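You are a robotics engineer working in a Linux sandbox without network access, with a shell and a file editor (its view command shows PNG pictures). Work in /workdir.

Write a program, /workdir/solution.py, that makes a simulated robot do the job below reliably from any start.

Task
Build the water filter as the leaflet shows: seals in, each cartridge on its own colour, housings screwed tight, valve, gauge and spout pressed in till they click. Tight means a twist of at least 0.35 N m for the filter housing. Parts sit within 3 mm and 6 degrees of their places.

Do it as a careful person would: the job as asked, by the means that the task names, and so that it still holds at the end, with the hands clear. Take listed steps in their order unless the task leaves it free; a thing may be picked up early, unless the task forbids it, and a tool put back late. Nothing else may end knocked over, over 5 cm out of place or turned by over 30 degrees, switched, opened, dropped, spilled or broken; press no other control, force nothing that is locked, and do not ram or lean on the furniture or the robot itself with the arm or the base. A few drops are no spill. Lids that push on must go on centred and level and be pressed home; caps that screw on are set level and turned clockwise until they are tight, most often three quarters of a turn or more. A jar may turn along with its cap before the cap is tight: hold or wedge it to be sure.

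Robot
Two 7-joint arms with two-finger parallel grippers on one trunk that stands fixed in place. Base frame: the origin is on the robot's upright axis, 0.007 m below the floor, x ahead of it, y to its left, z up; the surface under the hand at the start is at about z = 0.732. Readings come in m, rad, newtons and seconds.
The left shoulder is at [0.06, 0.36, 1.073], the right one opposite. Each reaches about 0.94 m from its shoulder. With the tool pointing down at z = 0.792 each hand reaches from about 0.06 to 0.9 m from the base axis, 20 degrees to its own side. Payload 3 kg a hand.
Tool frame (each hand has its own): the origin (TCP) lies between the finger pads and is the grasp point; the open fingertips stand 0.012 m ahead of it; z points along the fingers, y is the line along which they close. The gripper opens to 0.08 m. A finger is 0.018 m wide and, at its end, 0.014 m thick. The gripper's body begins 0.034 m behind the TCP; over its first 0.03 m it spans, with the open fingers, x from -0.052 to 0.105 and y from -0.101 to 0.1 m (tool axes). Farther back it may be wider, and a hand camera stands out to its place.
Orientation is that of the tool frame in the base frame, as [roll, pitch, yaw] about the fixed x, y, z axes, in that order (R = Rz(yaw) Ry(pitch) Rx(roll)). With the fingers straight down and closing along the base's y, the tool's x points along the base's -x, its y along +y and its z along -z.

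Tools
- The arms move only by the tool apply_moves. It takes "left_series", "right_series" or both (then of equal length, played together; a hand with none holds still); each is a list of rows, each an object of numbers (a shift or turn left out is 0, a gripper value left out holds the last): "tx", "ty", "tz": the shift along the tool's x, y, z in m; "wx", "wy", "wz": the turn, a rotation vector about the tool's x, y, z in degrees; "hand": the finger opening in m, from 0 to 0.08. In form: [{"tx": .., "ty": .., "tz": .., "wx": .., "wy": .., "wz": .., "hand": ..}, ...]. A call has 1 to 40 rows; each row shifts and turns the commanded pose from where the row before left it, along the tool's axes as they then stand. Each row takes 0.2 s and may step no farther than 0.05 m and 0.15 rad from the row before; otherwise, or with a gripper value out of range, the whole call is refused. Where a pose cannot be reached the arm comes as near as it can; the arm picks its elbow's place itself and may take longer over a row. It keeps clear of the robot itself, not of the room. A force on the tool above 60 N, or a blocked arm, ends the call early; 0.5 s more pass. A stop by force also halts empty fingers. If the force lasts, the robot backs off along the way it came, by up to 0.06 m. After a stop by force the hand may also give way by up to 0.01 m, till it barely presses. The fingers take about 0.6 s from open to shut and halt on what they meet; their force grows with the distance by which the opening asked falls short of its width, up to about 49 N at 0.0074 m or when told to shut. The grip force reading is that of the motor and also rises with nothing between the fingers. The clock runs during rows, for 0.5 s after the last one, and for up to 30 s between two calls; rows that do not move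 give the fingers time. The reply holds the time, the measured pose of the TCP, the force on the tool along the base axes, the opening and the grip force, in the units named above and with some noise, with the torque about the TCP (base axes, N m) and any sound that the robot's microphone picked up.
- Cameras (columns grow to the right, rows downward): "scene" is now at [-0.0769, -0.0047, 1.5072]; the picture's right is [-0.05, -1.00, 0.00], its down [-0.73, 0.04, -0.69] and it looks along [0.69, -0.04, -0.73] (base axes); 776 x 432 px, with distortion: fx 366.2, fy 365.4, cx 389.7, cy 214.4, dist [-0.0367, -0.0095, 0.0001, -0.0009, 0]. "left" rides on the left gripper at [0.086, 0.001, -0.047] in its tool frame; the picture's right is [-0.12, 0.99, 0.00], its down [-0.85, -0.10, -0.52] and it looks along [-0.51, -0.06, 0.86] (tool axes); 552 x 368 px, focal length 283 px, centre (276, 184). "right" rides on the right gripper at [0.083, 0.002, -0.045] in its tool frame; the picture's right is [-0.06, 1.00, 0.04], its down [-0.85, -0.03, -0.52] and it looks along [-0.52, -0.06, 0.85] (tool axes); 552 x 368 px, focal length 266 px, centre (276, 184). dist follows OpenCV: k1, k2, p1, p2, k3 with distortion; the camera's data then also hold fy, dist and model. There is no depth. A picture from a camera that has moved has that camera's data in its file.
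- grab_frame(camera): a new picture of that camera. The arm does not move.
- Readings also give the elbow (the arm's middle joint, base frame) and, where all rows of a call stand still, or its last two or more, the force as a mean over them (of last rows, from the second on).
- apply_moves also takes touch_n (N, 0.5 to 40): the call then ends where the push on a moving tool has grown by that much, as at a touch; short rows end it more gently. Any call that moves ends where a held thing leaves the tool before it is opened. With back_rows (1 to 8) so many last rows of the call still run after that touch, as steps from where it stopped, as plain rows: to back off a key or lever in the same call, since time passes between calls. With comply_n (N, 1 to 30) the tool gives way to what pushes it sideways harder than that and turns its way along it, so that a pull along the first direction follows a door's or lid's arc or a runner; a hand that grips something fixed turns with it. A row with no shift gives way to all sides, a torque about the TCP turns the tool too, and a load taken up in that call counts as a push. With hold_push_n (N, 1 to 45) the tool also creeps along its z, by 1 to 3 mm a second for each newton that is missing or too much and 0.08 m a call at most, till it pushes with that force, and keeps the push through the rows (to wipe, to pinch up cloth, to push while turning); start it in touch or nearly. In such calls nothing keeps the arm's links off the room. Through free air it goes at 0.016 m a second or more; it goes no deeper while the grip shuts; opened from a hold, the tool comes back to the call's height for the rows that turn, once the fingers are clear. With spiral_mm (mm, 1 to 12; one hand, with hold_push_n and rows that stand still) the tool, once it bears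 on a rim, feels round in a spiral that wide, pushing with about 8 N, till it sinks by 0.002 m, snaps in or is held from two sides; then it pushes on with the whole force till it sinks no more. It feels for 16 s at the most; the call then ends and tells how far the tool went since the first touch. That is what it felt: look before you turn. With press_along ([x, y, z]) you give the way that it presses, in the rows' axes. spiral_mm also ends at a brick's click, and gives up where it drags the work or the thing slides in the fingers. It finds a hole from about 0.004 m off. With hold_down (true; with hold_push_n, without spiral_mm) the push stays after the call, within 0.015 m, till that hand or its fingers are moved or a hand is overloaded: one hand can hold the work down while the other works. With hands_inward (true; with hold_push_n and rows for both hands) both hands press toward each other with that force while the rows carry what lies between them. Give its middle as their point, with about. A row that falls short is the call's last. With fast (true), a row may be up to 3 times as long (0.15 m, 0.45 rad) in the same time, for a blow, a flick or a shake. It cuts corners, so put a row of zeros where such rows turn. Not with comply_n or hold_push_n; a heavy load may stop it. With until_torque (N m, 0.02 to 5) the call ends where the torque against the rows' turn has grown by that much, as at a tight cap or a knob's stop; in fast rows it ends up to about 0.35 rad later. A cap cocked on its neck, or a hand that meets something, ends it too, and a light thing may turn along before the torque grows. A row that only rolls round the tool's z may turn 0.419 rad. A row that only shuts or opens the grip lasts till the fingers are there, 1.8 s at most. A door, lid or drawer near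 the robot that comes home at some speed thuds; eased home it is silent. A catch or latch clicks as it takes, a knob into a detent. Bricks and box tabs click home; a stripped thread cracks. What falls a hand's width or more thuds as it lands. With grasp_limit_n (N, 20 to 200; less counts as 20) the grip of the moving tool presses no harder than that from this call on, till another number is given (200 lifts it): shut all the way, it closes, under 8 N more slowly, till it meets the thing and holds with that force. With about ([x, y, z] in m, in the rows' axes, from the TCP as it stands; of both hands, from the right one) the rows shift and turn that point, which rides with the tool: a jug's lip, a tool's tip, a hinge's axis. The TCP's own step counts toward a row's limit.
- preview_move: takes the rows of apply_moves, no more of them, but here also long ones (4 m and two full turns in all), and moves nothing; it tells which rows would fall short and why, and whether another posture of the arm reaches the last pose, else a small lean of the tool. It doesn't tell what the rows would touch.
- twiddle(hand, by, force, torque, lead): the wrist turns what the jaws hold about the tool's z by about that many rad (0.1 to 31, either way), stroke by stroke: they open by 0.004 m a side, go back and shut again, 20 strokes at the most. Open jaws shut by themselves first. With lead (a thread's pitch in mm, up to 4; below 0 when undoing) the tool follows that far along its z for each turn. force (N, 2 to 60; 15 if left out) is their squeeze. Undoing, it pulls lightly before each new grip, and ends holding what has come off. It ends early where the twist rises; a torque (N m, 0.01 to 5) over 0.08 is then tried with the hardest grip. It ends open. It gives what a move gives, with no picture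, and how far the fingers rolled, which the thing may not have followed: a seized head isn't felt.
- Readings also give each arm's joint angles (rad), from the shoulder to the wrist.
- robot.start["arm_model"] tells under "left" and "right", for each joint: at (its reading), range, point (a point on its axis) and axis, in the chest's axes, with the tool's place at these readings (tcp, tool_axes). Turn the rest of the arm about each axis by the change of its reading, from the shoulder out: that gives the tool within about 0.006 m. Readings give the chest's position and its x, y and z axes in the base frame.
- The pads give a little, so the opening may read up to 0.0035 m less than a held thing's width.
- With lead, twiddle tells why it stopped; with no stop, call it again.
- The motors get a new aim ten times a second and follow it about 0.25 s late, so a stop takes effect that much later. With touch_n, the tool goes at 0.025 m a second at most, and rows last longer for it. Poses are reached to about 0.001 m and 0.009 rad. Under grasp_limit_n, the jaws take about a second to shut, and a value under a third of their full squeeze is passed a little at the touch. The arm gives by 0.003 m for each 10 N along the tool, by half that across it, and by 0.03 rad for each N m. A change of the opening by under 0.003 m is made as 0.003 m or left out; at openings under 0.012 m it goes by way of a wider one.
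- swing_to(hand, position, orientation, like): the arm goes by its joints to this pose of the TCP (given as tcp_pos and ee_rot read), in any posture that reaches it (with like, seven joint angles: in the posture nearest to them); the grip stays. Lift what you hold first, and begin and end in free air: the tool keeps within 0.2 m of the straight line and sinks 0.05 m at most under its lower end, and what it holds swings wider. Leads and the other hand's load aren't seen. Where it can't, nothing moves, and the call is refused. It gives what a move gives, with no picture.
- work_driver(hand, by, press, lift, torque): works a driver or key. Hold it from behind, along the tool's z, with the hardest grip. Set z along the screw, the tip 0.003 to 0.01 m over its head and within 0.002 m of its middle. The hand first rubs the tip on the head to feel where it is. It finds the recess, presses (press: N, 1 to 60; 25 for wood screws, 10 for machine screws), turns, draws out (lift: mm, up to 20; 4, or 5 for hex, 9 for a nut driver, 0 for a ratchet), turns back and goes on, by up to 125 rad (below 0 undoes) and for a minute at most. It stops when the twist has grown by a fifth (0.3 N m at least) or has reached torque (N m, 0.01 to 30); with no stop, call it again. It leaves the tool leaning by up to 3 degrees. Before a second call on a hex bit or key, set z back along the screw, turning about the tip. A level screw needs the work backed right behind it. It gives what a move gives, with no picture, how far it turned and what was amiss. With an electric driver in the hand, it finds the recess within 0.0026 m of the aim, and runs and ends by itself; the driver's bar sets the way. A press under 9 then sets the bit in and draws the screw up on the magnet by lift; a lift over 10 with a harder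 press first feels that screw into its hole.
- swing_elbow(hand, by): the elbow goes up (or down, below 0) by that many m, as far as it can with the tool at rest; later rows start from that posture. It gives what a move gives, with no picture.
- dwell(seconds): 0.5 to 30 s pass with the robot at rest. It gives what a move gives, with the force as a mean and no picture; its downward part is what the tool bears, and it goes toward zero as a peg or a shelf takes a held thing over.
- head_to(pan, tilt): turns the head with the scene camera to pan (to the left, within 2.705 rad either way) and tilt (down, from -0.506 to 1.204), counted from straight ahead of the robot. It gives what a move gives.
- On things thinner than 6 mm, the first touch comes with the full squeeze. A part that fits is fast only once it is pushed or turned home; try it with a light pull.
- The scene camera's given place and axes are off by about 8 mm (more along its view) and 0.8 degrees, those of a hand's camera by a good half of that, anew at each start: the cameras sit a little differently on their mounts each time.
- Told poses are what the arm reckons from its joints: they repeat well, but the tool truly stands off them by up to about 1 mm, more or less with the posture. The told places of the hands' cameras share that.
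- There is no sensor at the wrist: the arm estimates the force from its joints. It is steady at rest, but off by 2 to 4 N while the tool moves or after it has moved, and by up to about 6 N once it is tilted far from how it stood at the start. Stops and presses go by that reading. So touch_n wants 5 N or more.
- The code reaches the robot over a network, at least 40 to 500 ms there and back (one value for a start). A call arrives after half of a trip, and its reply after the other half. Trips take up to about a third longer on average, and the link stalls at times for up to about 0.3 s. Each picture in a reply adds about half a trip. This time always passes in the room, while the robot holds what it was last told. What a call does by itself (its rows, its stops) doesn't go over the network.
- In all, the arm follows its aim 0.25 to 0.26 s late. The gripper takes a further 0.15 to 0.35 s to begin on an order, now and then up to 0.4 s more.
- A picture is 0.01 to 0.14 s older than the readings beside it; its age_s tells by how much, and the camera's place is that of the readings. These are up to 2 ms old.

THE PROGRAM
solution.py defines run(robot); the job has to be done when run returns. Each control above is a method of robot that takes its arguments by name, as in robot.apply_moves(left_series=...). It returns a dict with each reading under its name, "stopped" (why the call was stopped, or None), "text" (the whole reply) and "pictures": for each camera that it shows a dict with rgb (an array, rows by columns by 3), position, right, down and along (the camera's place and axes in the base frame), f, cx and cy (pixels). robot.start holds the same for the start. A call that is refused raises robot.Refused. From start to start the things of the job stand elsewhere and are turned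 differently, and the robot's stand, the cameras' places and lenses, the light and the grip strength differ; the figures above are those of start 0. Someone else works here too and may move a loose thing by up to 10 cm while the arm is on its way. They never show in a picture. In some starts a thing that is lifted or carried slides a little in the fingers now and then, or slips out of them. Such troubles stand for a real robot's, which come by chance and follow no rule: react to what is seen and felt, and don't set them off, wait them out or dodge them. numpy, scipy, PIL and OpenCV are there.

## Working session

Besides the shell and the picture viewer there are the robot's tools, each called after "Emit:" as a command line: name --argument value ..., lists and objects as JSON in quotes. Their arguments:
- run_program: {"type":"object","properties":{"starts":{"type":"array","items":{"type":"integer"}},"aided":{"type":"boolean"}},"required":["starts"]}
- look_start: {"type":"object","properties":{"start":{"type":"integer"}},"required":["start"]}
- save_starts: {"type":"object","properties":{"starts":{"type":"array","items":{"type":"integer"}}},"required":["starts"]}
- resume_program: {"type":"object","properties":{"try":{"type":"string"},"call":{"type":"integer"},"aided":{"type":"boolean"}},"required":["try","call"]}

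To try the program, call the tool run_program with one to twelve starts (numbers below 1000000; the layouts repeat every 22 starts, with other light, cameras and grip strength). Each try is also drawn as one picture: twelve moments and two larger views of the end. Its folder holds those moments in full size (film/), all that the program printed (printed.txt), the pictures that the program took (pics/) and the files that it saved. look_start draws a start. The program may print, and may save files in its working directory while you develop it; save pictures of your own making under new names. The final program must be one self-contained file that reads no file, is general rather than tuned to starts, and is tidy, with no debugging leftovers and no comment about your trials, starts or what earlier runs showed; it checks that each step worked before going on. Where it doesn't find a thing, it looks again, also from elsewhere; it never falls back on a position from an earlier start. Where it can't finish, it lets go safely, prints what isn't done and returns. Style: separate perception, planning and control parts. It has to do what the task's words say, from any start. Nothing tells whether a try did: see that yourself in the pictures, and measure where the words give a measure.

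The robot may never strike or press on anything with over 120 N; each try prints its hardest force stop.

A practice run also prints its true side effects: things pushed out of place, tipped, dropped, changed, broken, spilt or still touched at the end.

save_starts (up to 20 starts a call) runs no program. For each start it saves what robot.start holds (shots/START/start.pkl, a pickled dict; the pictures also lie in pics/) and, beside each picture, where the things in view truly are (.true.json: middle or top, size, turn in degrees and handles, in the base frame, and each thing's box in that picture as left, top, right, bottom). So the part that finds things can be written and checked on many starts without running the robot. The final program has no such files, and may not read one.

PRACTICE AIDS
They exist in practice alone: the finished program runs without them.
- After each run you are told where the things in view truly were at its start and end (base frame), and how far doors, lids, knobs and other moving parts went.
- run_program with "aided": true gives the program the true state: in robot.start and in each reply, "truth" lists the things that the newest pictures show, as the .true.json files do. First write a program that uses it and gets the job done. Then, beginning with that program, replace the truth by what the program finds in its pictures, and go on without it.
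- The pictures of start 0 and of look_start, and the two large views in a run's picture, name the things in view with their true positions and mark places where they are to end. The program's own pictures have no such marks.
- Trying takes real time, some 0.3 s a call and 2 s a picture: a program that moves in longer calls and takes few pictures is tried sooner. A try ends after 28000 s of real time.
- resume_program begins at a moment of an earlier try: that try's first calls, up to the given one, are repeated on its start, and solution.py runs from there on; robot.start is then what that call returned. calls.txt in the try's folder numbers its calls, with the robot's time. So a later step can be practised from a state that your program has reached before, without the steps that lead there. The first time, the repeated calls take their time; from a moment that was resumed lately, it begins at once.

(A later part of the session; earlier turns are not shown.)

```bash
cd /workdir && cat src/m_planning.py src/n_moves.py
```

```text
# ======================================================================================
# Planning
# ======================================================================================

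FAR = 0.05
FINGERS = 2 * len(FINGER_BALLS)
APPROACH = 0.06
LIFT = 0.07


class Failure(Exception):
    """A step could not be planned or did not work."""


@dataclass
class Limb:
    """One arm as it stands: its joints, its tool's pose, its opening and what it holds."""
    arm: Arm
    joints: np.ndarray
    tool: np.ndarray
    opening: float
    load: Thing = None
    grasp: Grasp = None

    def put(self, tool):
        self.tool = tool
        if self.load:
            self.load.pose = tool @ inverse(self.grasp.frame)

    def carried_balls(self):
        """Balls of the hand and its load, in the tool's frame."""
        balls = hand_balls(self.opening)
        return balls if self.load is None else np.vstack([balls, carried(inverse(self.grasp.frame), self.load.kind.balls)])

    def balls(self, joints=None):
        tool, links = self.arm.shape(self.joints if joints is None else joints)
        return np.concatenate([carried(tool, self.carried_balls()), links], -2)


@dataclass
class Stop:
    """A short straight path of the tool, with a posture for each of its poses."""
    hand: str
    tools: np.ndarray
    joints: np.ndarray
    cost: float


def crowding(room, least, ample):
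    """The cost of having little room; infinite below the least."""
    return np.where(room < least, np.inf, 2.5 * np.clip((ample - room) / (ample - least), 0, 1) ** 2)


class Planner:
    """Finds postures and ways for the arms among the things of a world."""

    def __init__(self, world, limbs):
        self.world, self.limbs, self.random = world, limbs, np.random.default_rng(0)

    def rooms(self, balls, skip=(), table=True):
        """The free room round each ball, as far as it matters."""
        flat = balls.reshape(-1, 4)
        room = np.minimum(self.world.ground_distance(flat[:, :3], table) - flat[:, 3] + 1.5 * MM, FAR)
        loads = [limb.load for limb in self.limbs.values()]
        for thing in self.world.things:
            if thing not in skip and thing not in loads:
                near = np.nonzero(norm(flat[:, :3] - thing.middle) - flat[:, 3] < thing.kind.reach + FAR)[0]
                if len(near):
                    distance = thing.kind.distance(apply(inverse(thing.pose), flat[near, :3]))
                    room[near] = np.minimum(room[near], distance - flat[near, 3])
        return room.reshape(balls.shape[:-1])

    def hand_cost(self, tools, openings, skip=(), touched=(), floor=0.0):
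        """How tight it is for the hand along paths of poses (paths by poses); the fingers may meet what is touched."""
        balls = hand_balls(np.broadcast_to(openings, tools.shape[:-2]))
        balls = np.concatenate([apply(tools, balls[..., :3]), balls[..., 3:]], -1)
        fingers = self.rooms(balls[..., :FINGERS, :], (*skip, *touched), table=False).min((-1, -2))
        fingers[(balls[..., 2] - balls[..., 3]).min((-1, -2)) < floor] = 0
        palm = self.rooms(balls[..., FINGERS:, :], skip).min((-1, -2))
        return 0.6 * crowding(fingers, 2.2 * MM, 7 * MM) + crowding(palm, 4 * MM, 18 * MM)

    def arm_room(self, hand, joints):
        """The room that the links have from the things, and the hand from the robot's own body."""
        tool, links = self.limbs[hand].arm.shape(joints)
        front = carried(tool, np.vstack([CAMERA_BALLS, PALM_BALLS[:22:3]]))
        own = np.minimum(ball_gap(front, links[..., :-3, :]), ball_gap(np.concatenate([front, links[..., 6:, :]], -2), TRUNK_BALLS))
        return np.minimum(self.rooms(links).min(-1), own + 0.01)

    def stops(self, hand, paths, costs, avoid=None, haste=0.1):
        """The best postures along each path of poses (paths by poses), and the costs with theirs added."""
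        limb = self.limbs[hand]
        joints = np.full(paths.shape[:2] + (7,), np.nan)
        costs, live = np.array(costs, float), np.nonzero(np.isfinite(costs))[0]
        if not len(live):
            return joints, costs
        options = limb.arm.solve(paths[live].reshape(-1, 4, 4)).reshape(len(live), paths.shape[1], -1, 7)
        strain = limb.arm.strain(options).max(1) + haste * np.nan_to_num(limb.arm.travel(options[:, 0], limb.joints))
        strain[~(np.abs(np.diff(options, axis=1)).max((1, 3), initial=0) < 0.9)] = np.inf
        extra = np.full(len(live), np.inf)
        for _ in range(3):
            best = strain.argmin(1)
            rows = np.nonzero(strain[np.arange(len(live)), best] < extra)[0]
            if not len(rows):
                break
            chosen = options[rows, :, best[rows]]
            room = self.arm_room(hand, chosen).min(-1)
            if avoid is not None:
                room = np.minimum(room, ball_gap(limb.balls(chosen), avoid).min(-1) - 0.01)
            total = strain[rows, best[rows]] + crowding(room, 0.004, 0.04)
            better = total < extra[rows]
            extra[rows[better]], joints[live[rows[better]]] = total[better], chosen[better]
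            strain[rows] = np.where(limb.arm.travel(options[rows, 0], chosen[:, None, 0]) < 0.15, np.inf, strain[rows])
        costs[live] += extra
        return joints, costs

    def best_stop(self, hand, paths, costs, **options):
        joints, costs = self.stops(hand, paths, costs, **options)
        best = costs.argmin()
        return Stop(hand, paths[best], joints[best], costs[best]) if np.isfinite(costs[best]) else None

    # ---- ways between postures

    def posture_room(self, hand, joints):
        limb = self.limbs[hand]
        balls = limb.balls(joints)
        room = np.minimum(self.rooms(balls).min(-1), self.arm_room(hand, joints) + 0.015)
        return np.minimum(room, ball_gap(balls, self.limbs[other(hand)].balls()) - 0.01)

    def route(self, hand, goal):
        """Postures that lead to the goal, joined by straight lines in the joints' space; None if there is no way."""
        arm, start = self.limbs[hand].arm, self.limbs[hand].joints
        ends = np.array([start, goal])
        end_rooms = self.posture_room(hand, ends)

        def free(joints):
            allowed = end_rooms - 0.003 + 0.1 * arm.travel(joints[:, None], ends)
            return self.posture_room(hand, joints) >= np.minimum(allowed.min(1), 0.03)

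        def clear(a, b):
            shares = np.linspace(0, 1, int(arm.travel(a, b) / 0.012) + 3)[1:-1, None]
            return all(free(a + part * (b - a)).all() for part in (shares[2::5], shares) if len(part))

        if clear(start, goal):
            return [goal]
        for count in (30, 120):
            nodes = self.via_postures(arm, start, goal, count)
            nodes = np.vstack([ends, nodes[free(nodes)]])
            way = lazy_path(arm.travel(nodes[:, None], nodes) + 0.15, lambda i, j: clear(nodes[i], nodes[j]))
            if way:
                return list(nodes[way[1:]])
        return None

    def via_postures(self, arm, start, goal, count):
        """Postures worth passing through: raised ones near the straight way, and scattered ones."""
        line = start + np.linspace(0, 1, 5)[:, None] * (goal - start)
        raised = np.vstack([line - lift * np.eye(7)[1] for lift in (0.12, 0.3, 0.55)])
        tools = arm.tool(np.array([start, goal]))
        away = [np.array([shifted(tool, height * EZ) for height in (0.05, 0.12, 0.22)] + [backed(tool, 0.08)]) for tool in tools]
        options = [arm.solve(poses) for poses in away]
        near = [option[np.nan_to_num(arm.travel(option, end), nan=9).argmin()] for group, end in zip(options, (start, goal))
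                for option in group]
        loose = raised[self.random.integers(len(raised), size=count)]
        loose = loose + self.random.normal(size=(count, 7)) * (0.3, 0.2, 0.25, 0.3, 0.5, 0.4, 0.6)
        nodes = np.vstack([raised, near, loose])
        return nodes[np.isfinite(arm.strain(nodes))]

    def rest_posture(self, hand):
        """The arm drawn aside, out of the other's way and out of the head camera's view."""
        side = 1 if hand == "left" else -1
        tools = np.array([[pose((x, side * 0.5, self.world.table + 0.44)) @ turned(EZ, yaw) @ DOWN]
                          for x in (0.3, 0.36) for yaw in (-1.2, 0, 1.2)])
        return self.best_stop(hand, tools, np.repeat([0.0, 0.3], 3), haste=0.5).joints[0]

    # ---- places to look from

    def viewpoint(self, hand, points, mount, distance=0.22, elevation=55 * DEG, unlike=(), unrolled=(), work=()):
        """A posture from which the hand's camera sees the points.

        The view is unlike the given directions, and the picture's right is unlike the unrolled ones.
        It leaves the other arm room for the postures of its work.
        """
        limb, target = self.limbs[hand], np.mean(points, axis=0)
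        sides = np.array([np.cos(up) * heading(azimuth) + np.sin(up) * EZ
                          for up in np.array([8, 22, 38, 54, 70]) * DEG for azimuth in circle(16)] + [EZ])
        ranges = distance * np.array([1, 1.25, 1.6, 2.1])
        sides, ranges = np.tile(sides, (len(ranges), 1)), np.repeat(ranges, len(sides))
        eyes = target + ranges[:, None] * sides
        worker = replace(self.limbs[other(hand)], load=None)
        busy = np.vstack(worker.balls(np.vstack([worker.joints, *work])))
        seen = np.mean([self.world.visible(np.tile(point, (len(eyes), 1)), eyes, busy, slack=0.025) for point in points], axis=0)
        costs = 2.5 * np.log(ranges / distance) + 1.2 * (np.arcsin(sides[:, 2]) - elevation) ** 2 + 6 * (1 - seen)
        for side in unlike:
            costs += 2.5 * (sides @ unit(side)) ** 4
        rolls = turned(EZ, circle(8))
        for batch in np.array_split(np.argsort(costs), 5):
            tools = (pose(eyes[batch], axes_along(-sides[batch]))[:, None] @ rolls @ inverse(mount)).reshape(-1, 1, 4, 4)
            balls = carried(tools[:, 0], limb.carried_balls())
            room = np.minimum(self.rooms(balls).min(-1), ball_gap(balls, busy) - 0.02)
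            total = np.repeat(costs[batch], len(rolls)) + crowding(room, 0.018, 0.045)
            for right in unrolled:
                total += 2.5 * np.maximum(tools[:, 0, :3, 1] @ right, 0) ** 2
            stop = self.best_stop(hand, tools, total, avoid=busy, haste=0.8)
            if stop:
                return stop
        return None


def lazy_path(lengths, clear):
    """The shortest path from node 0 to node 1, asking as few edges as needed whether they are clear."""
    queue, done = [(lengths[0, 1], 0.0, [0])], set()
    for _ in range(400):
        while queue and queue[0][2][-1] in done:
            heapq.heappop(queue)
        if not queue:
            break
        _, length, way = heapq.heappop(queue)
        if len(way) > 1 and not clear(*way[-2:]):
            continue
        if way[-1] == 1:
            return way
        done.add(way[-1])
        for node in set(range(len(lengths))) - done:
            total = length + lengths[way[-1], node]
            heapq.heappush(queue, (total + lengths[node, 1] * (node != 1), total, way + [node]))
    return None


DETOUR = 3.0


@dataclass
class Hold:
    """A way to take or leave a thing: the tool's poses and postures when drawn back, at the thing, and after the move."""
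    hand: str
    grasp: Grasp
    tools: np.ndarray
    joints: np.ndarray
    cost: float

    @property
    def frame(self):
        return self.tools[1] @ inverse(self.grasp.frame)


class Station:
    """What it costs to take or leave a thing, by hand, by pose of the thing and by grasp."""

    def __init__(self, planner, thing, frames, grasps, rise=LIFT, extra=0.0, leaving=False, touched=()):
        tools = frames[:, None] @ np.array([grasp.frame for grasp in grasps])
        paths = np.stack([backed(tools, APPROACH), backed(tools, APPROACH / 2), tools,
                          shifted(tools, rise / 2 * EZ), shifted(tools, rise * EZ)], 2).reshape(-1, 5, 4, 4)
        costs = (np.broadcast_to(extra, (2, *tools.shape[:2])) + [grasp.cost for grasp in grasps]).reshape(2, -1)
        costs[:, paths[:, 2, 2, 2] > 0.3] = np.inf
        openings = np.tile([grasp.release if leaving else grasp.opening for grasp in grasps], len(frames))
        live = np.isfinite(costs).any(0)
        costs[:, live] += planner.hand_cost(paths[live], openings[live, None], (thing,), touched, thing.kind.lowest(frames[0]))
        joints, costs = zip(*(planner.stops(hand, paths[:, ::2], cost) for hand, cost in zip(HANDS, costs)))
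        self.grasps, self.paths = grasps, paths[:, ::2].reshape(*tools.shape[:2], 3, 4, 4)
        self.joints, self.costs = np.reshape(joints, (2, *tools.shape[:2], 3, 7)), np.reshape(costs, (2, *tools.shape[:2]))

    def best(self, extra=0.0):
        """The cheapest hold, given further costs by hand, pose and grasp; None if there is none."""
        total = self.costs + extra
        hand, frame, grasp = index = np.unravel_index(total.argmin(), total.shape)
        if np.isfinite(total[index]):
            return Hold(HANDS[hand], self.grasps[grasp], self.paths[frame, grasp], self.joints[index], total[index])
        return None

    @property
    def least(self):
        return self.costs.min(1, keepdims=True)


def only(hand):
    return np.where(np.array(HANDS) == hand, 0, np.inf)[:, None, None]


class Tactician:
    """Chooses hands, grasps and places for moving things."""

    def __init__(self, planner):
        self.planner, self.world = planner, planner.world

    def standing_cost(self, thing, frames, least, ample, skip=()):
        """How tight it is for the thing itself at each pose."""
        balls = carried(frames, thing.kind.balls)
        return crowding(self.planner.rooms(balls, (thing, *skip), table=False).min(-1), least, ample)

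    def taking(self, thing):
        return Station(self.planner, thing, thing.kind.spins(thing.pose), thing.kind.grasps,
                       touched=self.world.all_of(REST, BASE) if thing.kind is SEAL else ())

    def seating(self, thing, seat, grasps):
        """Setting a part loosely into its seat. A fitting may go in at any turn, since it can be turned there."""
        base = self.world.base
        spins = wrap(circle(24))
        frames = seat.frame(base, seat.loose) @ turned(EZ, spins)
        extra = np.zeros(len(spins))
        if not thing.kind.round:
            extra = (spins != 0) * 2.0 + 0.5 * np.abs(spins) + self.standing_cost(thing, frames, 4 * MM, 10 * MM, (base,))
        return Station(self.planner, thing, frames, grasps, seat.clear - seat.loose, extra[:, None], leaving=True,
                       touched=(base,) if thing.kind is SEAL else ())

    def spots(self, thing, count=400):
        """Resting poses on free parts of the table, with their costs."""
        kind, random = thing.kind, np.random.default_rng(0)
        rests = np.array([rest for rest in kind.rests[:2] if kind.lowest(rest) < 2 * MM])
        x, y, yaw = random.uniform((0.4, -0.5, -np.pi), (0.8, 0.5, np.pi), (6 * count, 3)).T
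        frames = flat_pose(x, y, self.world.table, yaw) @ rests[random.integers(len(rests), size=len(x))]
        costs = self.standing_cost(thing, frames, 0.02, FAR) + np.where(self.world.on_table(place(frames)), 0, np.inf)
        best = np.argsort(costs, kind="stable")[:count]
        return frames[best], costs[best]

    def detour(self, thing, grasps, before, after):
        """The best way to set a thing down so as to take it anew; None if there is none.

        Before and after are costs by hand and grasp: of the given grasps so far, and of the kind's grasps from then on.
        """
        spots, costs = self.spots(thing)
        frames = thing.kind.spins(spots[:, None], 4)
        spins = frames.shape[1]
        leaving = Station(self.planner, thing, np.vstack(frames), grasps, extra=costs.repeat(spins)[:, None] + before, leaving=True)
        chosen = np.argsort(leaving.costs.min((0, 2)).reshape(-1, spins).min(1))[:100]
        again = Station(self.planner, thing, np.vstack(frames[chosen]), thing.kind.grasps, extra=after + DETOUR)
        onward = np.full(len(spots), np.inf)
        onward[chosen] = again.costs.min((0, 2)).reshape(-1, spins).min(1)
        return leaving.best(onward.repeat(spins)[:, None])

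    def pick(self, thing, seat):
        """The hold in which to take a part that is bound for a seat; None if there is none."""
        grasps = thing.kind.grasps
        taking, seating = self.taking(thing), self.seating(thing, seat, grasps)
        direct = (taking.least + seating.least).min()
        if taking.costs.min() + seating.costs.min() + 2 * DETOUR < direct:
            easiest = np.argsort(taking.costs.min((0, 1)))[:6]
            leaving = self.detour(thing, [grasps[index] for index in easiest], taking.least[..., easiest], seating.least)
            if leaving and leaving.cost < direct:
                return taking.best(only(leaving.hand) + [0 if grasp is leaving.grasp else np.inf for grasp in grasps]), leaving
        return taking.best(seating.least), None

    def along(self, thing, ways, grasps, extra=0.0, moving=()):
        """The best hold that takes a thing along one of the ways (ways by poses), with others moving along."""
        tools = (ways[:, None] @ np.array([grasp.frame for grasp in grasps])[:, None]).reshape(-1, *ways.shape[1:])
        paths = np.concatenate([backed(tools[:, :1], APPROACH), tools, backed(tools[:, -1:], APPROACH)], 1)
        openings = np.tile([grasp.release for grasp in grasps], len(ways))[:, None]
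        costs = (np.broadcast_to(extra, len(ways))[:, None] + [grasp.cost for grasp in grasps]).ravel()
        costs += np.maximum(self.planner.hand_cost(paths[:, :2], openings, (thing,)),
                            self.planner.hand_cost(paths[:, 2:], openings, (thing, *moving)))
        joints, costs = map(np.array, zip(*(self.planner.stops(hand, paths, costs, haste=0.3) for hand in HANDS)))
        hand, best = np.unravel_index(costs.argmin(), costs.shape)
        return Hold(HANDS[hand], grasps[best % len(grasps)], paths[best], joints[hand, best], costs[hand, best])

    def stroke(self, thing, turn, grasps):
        """A hold that turns an upright thing about its axis by as much of the given angle as can be; and that angle."""
        starts, found = thing.kind.spins(thing.pose, 24), []
        for share in (1, 0.75, 0.55, 0.4, 0.28, 0.18):
            loss = 2.5 * np.log(1 / share) + (share < 1)
            if all(hold.cost > loss + 0.5 for hold, _ in found):
                angles = np.linspace(0, share * turn, int(abs(share * turn) / 0.4) + 2)
                found.append((self.along(thing, starts[:, None] @ turned(EZ, angles), grasps, loss), angles[-1]))
        hold, angle = min(found, key=lambda option: option[0].cost)
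        if hold.cost == np.inf:
            raise Failure(f"no hand can turn the {thing.kind.name}")
        return hold, angle

    def stretch(self, frames, wrists):
        """For each pose of the base, how far from a shoulder a wrist has to go to reach one point of each group."""
        shoulders = [limb.arm.shoulder for limb in self.planner.limbs.values()]
        return np.max([np.min([norm(apply(frames, points) - shoulder).min(-1) for shoulder in shoulders], 0) for points in wrists], 0)

    def drag(self, handle, wrists, easy, most):
        """A hold on the handle that draws the base nearer, if the work on it needs more than the most stretch; else None."""
        base, random, count = self.world.base, self.planner.random, 2500
        if self.stretch(base.pose, wrists) < most:
            return None
        shifts, yaws = random.laplace(0, 0.07, (count, 3)) * (1, 1, 0), wrap(random.laplace(0, 0.5, count))
        shares = np.linspace(0, 1, 7)
        ways = shifted(base.pose @ turned(EZ, yaws[:, None] * shares), shifts[:, None] * shares[:, None])
        before, after = self.stretch(ways[:, ::6], wrists).T
        costs = np.where(after < before - 0.015, 120 * np.maximum(after - easy, 0) + 5 * norm(shifts) + 0.7 * np.abs(yaws), np.inf)
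        costs += np.where(self.world.on_table(place(ways[:, -1])), 0, np.inf)
        ways, costs = ways[costs < np.inf], costs[costs < np.inf]
        costs += self.standing_cost(base, ways[:, 2:], 6 * MM, 30 * MM, self.world.mounted).mean(1)
        best = np.argsort(costs)[:5]
        ways = handle.kind.spins((ways[best] @ inverse(base.pose) @ handle.pose)[:, :, None], 24).swapaxes(1, 2)
        hold = self.along(handle, np.vstack(ways), [grasp for grasp in handle.kind.grasps if grasp.tilt < 40 * DEG],
                          costs[best].repeat(ways.shape[1]), (base, *self.world.mounted))
        return hold if hold.cost < np.inf else None


def wrist_points(spot, tilt=0.0, *sides):
    """Where the wrist is when the hand works at a spot of the base, tilted towards each of the sides; in degrees."""
    return spot + 0.05 * EZ + 0.207 * (np.cos(tilt * DEG) * EZ + np.sin(tilt * DEG) * heading(np.array(sides or [0]) * DEG))


SOCKET_WRISTS = [wrist_points(spot) for spot in SOCKETS.values()]
PORT_WRISTS = [wrist_points(PORTS["valve"], 60, 180, 225, 270), wrist_points(PORTS["valve"], 25, 250), wrist_points(PORTS["gauge"], 30, 270)]
```

```bash
cd /workdir && cat src/t_rig.py src/u_scout.py
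```

```text
# ======================================================================================
# Control
# ======================================================================================

ROW_SHIFT, ROW_TURN, ROW_ROLL, CALL_ROWS = 0.045, 0.14, 0.41, 40
GIVE = 0.15 * MM
EMPTY = 1.5 * MM


def plain(values):
    return [float(value) for value in values]


def row(shift=(0, 0, 0), turn=(0, 0, 0)):
    return dict(zip(("tx", "ty", "tz", "wx", "wy", "wz"), plain([*shift, *np.degrees(turn)])))


def rows_between(start, end, step=ROW_SHIFT):
    distance, angle = gap(start, end)
    poses = blend(start, end, np.linspace(0, 1, int(max(distance / step, angle / ROW_TURN)) + 2))
    return [row(place(move), rotvec(move[:3, :3])) for move in inverse(poses[:-1]) @ poses[1:]]


class Rig:
    """The robot's controls in terms of poses; keeps the limbs up to date with every reply."""

    def __init__(self, robot):
        self.robot = robot
        self.limbs = {hand: Limb(Arm(robot.start, hand), None, None, 0.0) for hand in HANDS}
        self.note(robot.start)
        self.aims = {hand: limb.tool for hand, limb in self.limbs.items()}

    def note(self, reply):
        self.reply = reply
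        for hand, limb in self.limbs.items():
            limb.joints, limb.opening = np.array(reply[f"{hand}_joint angles"]), reply[f"{hand}_width"]
            limb.put(pose(reply[f"{hand}_tcp_pos"], Rotation.from_euler("xyz", reply[f"{hand}_ee_rot"]).as_matrix()))

    def force(self, hand):
        return np.array(self.reply[f"{hand}_contact_force"])

    def torque(self, hand):
        return np.array(self.reply[f"{hand}_ft_torque"])

    def heard(self, *words):
        sounds = [line for line in self.reply["text"].lower().splitlines() if "heard" in line]
        return any(word in line for word in words for line in sounds)

    def call(self, name, **arguments):
        try:
            self.note(getattr(self.robot, name)(**arguments))
        except self.robot.Refused as refusal:
            raise Failure(f"{name} was refused: {refusal}") from None
        for hand, limb in self.limbs.items():
            if limb.load and (limb.opening < EMPTY or "left the tool" in str(self.reply["stopped"])):
                lost, limb.load, limb.opening, self.aims[hand] = limb.load, None, 0.0, limb.tool
                raise Failure(f"the {lost.kind.name} slipped out of the fingers")
        return self.reply["stopped"]

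    def swing(self, hand, joints, tool=None):
        """Goes to a posture by the joints, in pieces short enough for the tool to keep to the planned way."""
        limb = self.limbs[hand]
        way = place(limb.arm.tool(limb.joints + np.linspace(0, 1, 9)[:, None] * (joints - limb.joints)))
        chord = unit(way[-1] - way[0])
        if norm(np.cross(way - way[0], chord)).max() > 0.12 or way[:, 2].min() < min(way[0, 2], way[-1, 2]) - 0.03:
            self.swing(hand, (limb.joints + joints) / 2)
            return self.swing(hand, joints, tool)
        tool = limb.arm.tool(joints) if tool is None else tool
        stopped = self.call("swing_to", hand=hand, position=plain(place(tool)), like=plain(joints),
                            orientation=plain(Rotation.from_matrix(tool[:3, :3]).as_euler("xyz")))
        self.aims[hand] = limb.tool if stopped else tool
        if stopped:
            raise Failure(f"the {hand} arm was stopped on its way: {stopped}")

    def play(self, hand, rows, **options):
        """Runs rows and tells why they were stopped, if they were."""
        for first in range(0, len(rows), CALL_ROWS):
            if self.call("apply_moves", **{f"{hand}_series": rows[first:first + CALL_ROWS]}, **options):
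                break
        return self.reply["stopped"]

    def line(self, hand, *goals, step=ROW_SHIFT, **options):
        """Moves the tool straight from pose to pose and tells why it was stopped, if it was."""
        rows = [piece for start, end in zip((self.aims[hand], *goals), goals) for piece in rows_between(start, end, step)]
        stopped = self.play(hand, rows, **options)
        self.aims[hand] = self.limbs[hand].tool if stopped else goals[-1]
        return stopped

    def nudge(self, hand, *goals, **options):
        """Like line, but makes up for the little by which the tool now misses its aim."""
        return self.line(hand, *(goals @ inverse(self.limbs[hand].tool) @ self.aims[hand]), **options)

    def feel_for_hole(self, hand, width):
        limb = self.limbs[hand]
        self.play(hand, [{}] * 3, hold_push_n=8, spiral_mm=width / MM, press_along=plain(-limb.tool[2, :3]))
        self.aims[hand] = limb.tool

    def bear_down(self, hand, force):
        """Presses with a tool that points down and is held where it is."""
        aim = self.aims[hand]
        self.line(hand, raised(aim, self.limbs[hand].tool[2, 3] - aim[2, 3] - 3.3 * GIVE * force))

    def press(self, hand, goal, force):
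        """Aims as far below a pose as the arm gives under the force."""
        give = GIVE * force * (EZ + goal[:3, 2] * goal[2, 2])
        return self.line(hand, shifted(goal, -give), step=3 * MM, touch_n=float(min(force + 15, 40)))

    def roll(self, hand, angle, step=ROW_ROLL, **options):
        """Rolls the tool about its own axis; tells how far it got and why it was stopped, if it was."""
        limb, count = self.limbs[hand], int(abs(angle) / step) + 1
        tool, wrist = limb.tool, limb.joints[6]
        stopped = self.play(hand, [row(turn=angle / count * EZ)] * count, **options)
        about_right = np.sign(angle) * abs(limb.joints[6] - wrist)
        rolled = about_right + wrap(angle_about(tool[:3, 2], tool[:3, 0], limb.tool[:3, 0]) - about_right)
        self.aims[hand] = limb.tool if stopped else self.aims[hand] @ turned(EZ, angle)
        return rolled, stopped

    def grip(self, hand, opening, **options):
        self.play(hand, [{"hand": float(np.clip(opening, 0, MAX_OPENING))}], **options)
        return self.limbs[hand].opening

    def picture(self, camera):
        return self.robot.grab_frame(camera=camera)["pictures"][camera]


class Mover:
    """Takes the arms through free space."""

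    def __init__(self, rig, planner):
        self.rig, self.planner = rig, planner

    def follow(self, hand, joints, tool=None):
        route = self.planner.route(hand, joints)
        for index, posture in enumerate(route or (), 1):
            self.rig.swing(hand, posture, tool if index == len(route) else None)
        return route is not None

    def park(self, hand):
        limb, rest = self.rig.limbs[hand], self.planner.rest_posture(hand)
        return limb.arm.travel(limb.joints, rest) < 0.05 or self.follow(hand, rest)

    def go(self, hand, joints, tool, then=()):
        """Goes to a posture. The other arm makes way, also for the postures that come then."""
        limbs = self.rig.limbs
        crowded = ball_gap(limbs[hand].balls(np.vstack([joints, *then])), limbs[other(hand)].balls()).min() < 0.012
        if crowded or not self.follow(hand, joints, tool):
            if not (self.park(other(hand)) and self.follow(hand, joints, tool)):
                raise Failure(f"the {hand} arm finds no way")


NOMINAL_TABLE = 0.73
WHOLE_TABLE, WORK_AREA = ((0.22, -0.95), (1.2, 0.95)), ((0.25, -0.72), (1.05, 0.65))
STOCK = {BLOCK: 1, SEAL: 3, REST: 1, HOUSING: 3, **dict.fromkeys(CARTRIDGES.values(), 1), VALVE: 1, GAUGE: 1, SPOUT: 1}


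class Scout:
    """Takes pictures with the hands' cameras and keeps the world in step with them."""

    def __init__(self, rig, planner, mover):
        self.rig, self.planner, self.mover, self.world = rig, planner, mover, planner.world
        self.cameras = {hand: Camera(inverse(limb.tool) @ camera_pose(rig.robot.start["pictures"][hand]))
                        for hand, limb in rig.limbs.items()}

    def view(self, hand):
        limb, camera, picture = self.rig.limbs[hand], self.cameras[hand], self.rig.picture(hand)
        limb.put(camera_pose(picture) @ inverse(camera.mount))
        bare = replace(self.rig.limbs[other(hand)], load=None)
        return View(picture, camera, np.vstack([carried(limb.tool, finger_balls(limb.opening)), bare.balls()]))

    def post(self, hand, points, **wishes):
        """Brings a hand's camera to where it sees the points; tells whether that could be done."""
        stop = self.planner.viewpoint(hand, points, self.cameras[hand].mount, **wishes)
        return stop is not None and self.mover.follow(hand, stop.joints[0], stop.tools[0])

    def eye(self, hand):
        return self.rig.limbs[hand].tool @ self.cameras[hand].mount

    def survey(self, scatter=0.0):
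        """Views from above that cover the table."""
        views = []
        for hand, side in zip(HANDS, (1, -1)):
            self.mover.park(other(hand))
            for x, y in ((0.55, 0.62), (0.45, 0.36), (0.8, 0.36), (0.8, 0.1), (0.45, 0.1)):
                point = (x, side * y - 0.04, self.world.table) + scatter * heading(self.planner.random.uniform(-np.pi, np.pi))
                if self.post(hand, [point], distance=0.43, elevation=85 * DEG):
                    views.append(self.view(hand))
        return views

    def circle(self, hand, points, distance, elevations):
        """Views of some points from several sides, with the camera turned several ways."""
        views, sides, rights = [], [], []
        self.mover.park(other(hand))
        for elevation in elevations:
            if self.post(hand, points, distance=distance, elevation=elevation * DEG, unlike=sides, unrolled=rights):
                views.append(self.view(hand))
                sides.append(place(self.eye(hand)) - np.mean(points, axis=0))
                rights.append(self.eye(hand)[:3, 0])
        return views

    def circle_base(self):
        points = apply(self.world.base.pose, list(SOCKETS.values())) + COLLAR_TOP * EZ
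        return [view for hand in HANDS[::-1] for view in self.circle(hand, points, 0.23, (35, 45, 75))]

    def circle_spot(self, spot, distance):
        hand = min(HANDS, key=lambda hand: norm(self.rig.limbs[hand].arm.shoulder - spot))
        return self.circle(hand, [(*spot[:2], self.world.table + 0.02)], distance, (85, 55, 55))

    def calibrate(self, views, *reaches):
        """Finds how the cameras truly sit on the hands, by the base; gives the views anew."""
        base, told = self.world.base, [Unknown(camera, 3, 0.3) for camera in self.cameras.values()]
        for reach in reaches:
            fit([on_table(base, 15, 8, 12, 0.1), *told], views, self.world.things, reach * MM)
        self.world.table = base.pose[2, 3]
        return [View(view.picture, view.camera, view.balls) for view in views]

    def take_stock(self):
        """Finds everything on the table."""
        world = self.world
        world.things = [Thing(UNSEEN, pose(world.table * EZ))]
        for hand, tool in self.rig.aims.items():
            if tool[2, 3] < world.table + 0.35:
                self.rig.line(hand, raised(tool, world.table + 0.36 - tool[2, 3]))
        views = self.survey()
        for camera in self.cameras.values():
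            camera.grey = table_colour([view for view in views if view.camera is camera], world.table)
        world.things = []
        trust, base = Search(views, world, *WHOLE_TABLE).find(BASE, 3, height=12)
        if trust < DOUBTFUL:
            raise Failure("the base is not to be seen")
        world.things = [base]
        views = self.calibrate(views, 15, 5)
        self.find_missing(views)
        close = self.circle_base()
        views = self.calibrate(close + views, 6, 3)
        for thing in world.things[1:]:
            fit([on_table(thing, height=3)], views, world.things)
        world.mark_extent()

    def review(self, spot, seat):
        """Finds all loose things anew, with a closer look at one spot; gives the part that sits in the seat, if one does."""
        world = self.world
        views = self.circle_spot(spot, 0.33) + self.survey(scatter=0.05)
        world.things = [world.base, *world.mounted]
        self.refresh(world.base, views)
        part = Thing(seat.kind, seat.frame(world.base, seat.loose))
        trust = Search(views, world, *WORK_AREA).in_seat(part)
        if trust > LIKELY:
            world.things.append(part)
            world.mount(part)
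        self.find_missing(views)
        return part if trust > LIKELY else None

    def relocate(self, thing, distance):
        """Looks closely round the place where a loose thing was, and finds it anew."""
        world, spot = self.world, thing.middle
        views = self.circle_spot(spot, distance)
        world.things.remove(thing)
        search = Search(views, world, spot - 0.45 * distance, spot + 0.45 * distance)
        trust, found = max(search.best([(1, replace(thing))]), search.find(thing.kind), key=lambda result: result[0])
        if trust < DOUBTFUL:
            raise Failure(f"the {thing.kind.name} is not where it was")
        fit([on_table(found, height=3, tilt=4)], views, world.things, 3 * MM)
        thing.pose = found.pose
        world.things.append(thing)

    def find_missing(self, views):
        world = self.world
        self.find_leaflets(views, 1)
        for kind, count in STOCK.items():
            for _ in range(count - len(world.all_of(kind))):
                search = Search(views, world, *WORK_AREA)
                trust, thing = search.find(kind)
                if kind is SPOUT and world.all_of(BLOCK):
                    holes = world.all_of(BLOCK)[0].pose @ turned(EZ, circle(2)) @ SPOUT_IN_BLOCK
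                    trust, thing = search.best([(1, Thing(SPOUT, frame)) for frame in holes], tilt=3)
                if trust > DOUBTFUL:
                    world.things.append(thing)
        self.find_leaflets(views, 2)
        world.clutter = Search(views, world, *WHOLE_TABLE).clutter()

    def find_leaflets(self, views, count):
        while len(self.world.all_of(LEAFLET)) < count:
            trust, leaflet = Search(views, self.world, *WHOLE_TABLE).find(LEAFLET)
            if trust < 0.28:
                break
            self.world.things.append(leaflet)

    def refresh(self, thing, views, height=1.0):
        """Brings the pose of a thing that lies on the table or sits on the base up to date."""
        world = self.world
        if thing in world.mounted:
            self.refresh(world.base, views)
            fit([on_table(thing, 1, 15, height, 2)], views, world.things, 4 * MM)
            world.mount(thing)
        else:
            fit([on_table(thing)], views, world.things, 8 * MM)
            world.follow_base()
        if credit(thing, views, world.things) < UNLIKELY:
            raise Failure(f"the {thing.kind.name} is not where it was")

    def base_turn(self, hand, seat, most):
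        """Finds how far the base has been turned clockwise about a seat, by the given angle at most."""
        world, views, before = self.world, [self.view(hand)], self.world.base.pose

        def try_out(frame):
            world.base.pose = frame
            world.follow_base()
            return support(world.base, views, world.things)

        angles = np.arange(0, max(most, 0) + 2 * DEG, 1.5 * DEG)
        try_out(max(before @ pose(seat.spot) @ turned(EZ, -angles) @ pose(-seat.spot), key=try_out))
        self.refresh(world.base, views)
        return angle_about(EZ, world.base.pose[:3, 0], before[:3, 0])

    def watch(self, hold, seat):
        """Brings the free hand's camera to where it sees a part enter its seat; tells whether that could be done."""
        points = place(seat.frame(self.world.base, seat.mouth)) + mm(2, 14)[:, None] * EZ
        own_view = place(hold.tools[1] @ self.cameras[hold.hand].mount) - points[0]
        return self.post(other(hold.hand), points, elevation=28 * DEG, work=hold.joints, unlike=[own_view, hold.tools[1][:3, 0]])

    def measure_load(self, hand, watched, reach):
        """Measures how a hand holds its load, and where the base stands against it."""
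        limb, world = self.rig.limbs[hand], self.world
        views = [self.view(other(hand))] * watched + [self.view(hand)]
        unknowns = [Unknown(limb.load, (5, 1, 5), (3, 8, 3), limb.tool), on_table(world.base, 5, 3, 1.5, 0.3)]
        if watched:
            views[0].camera = replace(views[0].camera)
            unknowns.append(Unknown(views[0].camera, 0.8, 0.1))
        fit(unknowns, views, world.things, reach)
        world.follow_base()
        limb.grasp = replace(limb.grasp, frame=inverse(limb.load.pose) @ limb.tool)
        return views

    def inspect(self, part):
        """Measures from two sides how a part sits on the base."""
        hand = min(HANDS, key=lambda hand: norm(place(self.rig.limbs[hand].tool) - part.middle))
        views = [self.view(hand)]
        top = apply(part.pose, part.kind.corners.max(0) * EZ)
        if self.post(hand, [top], distance=0.16, elevation=80 * DEG, unlike=[place(self.eye(hand)) - top]):
            views.append(self.view(hand))
        self.refresh(part, views, height=5)
        return views
```

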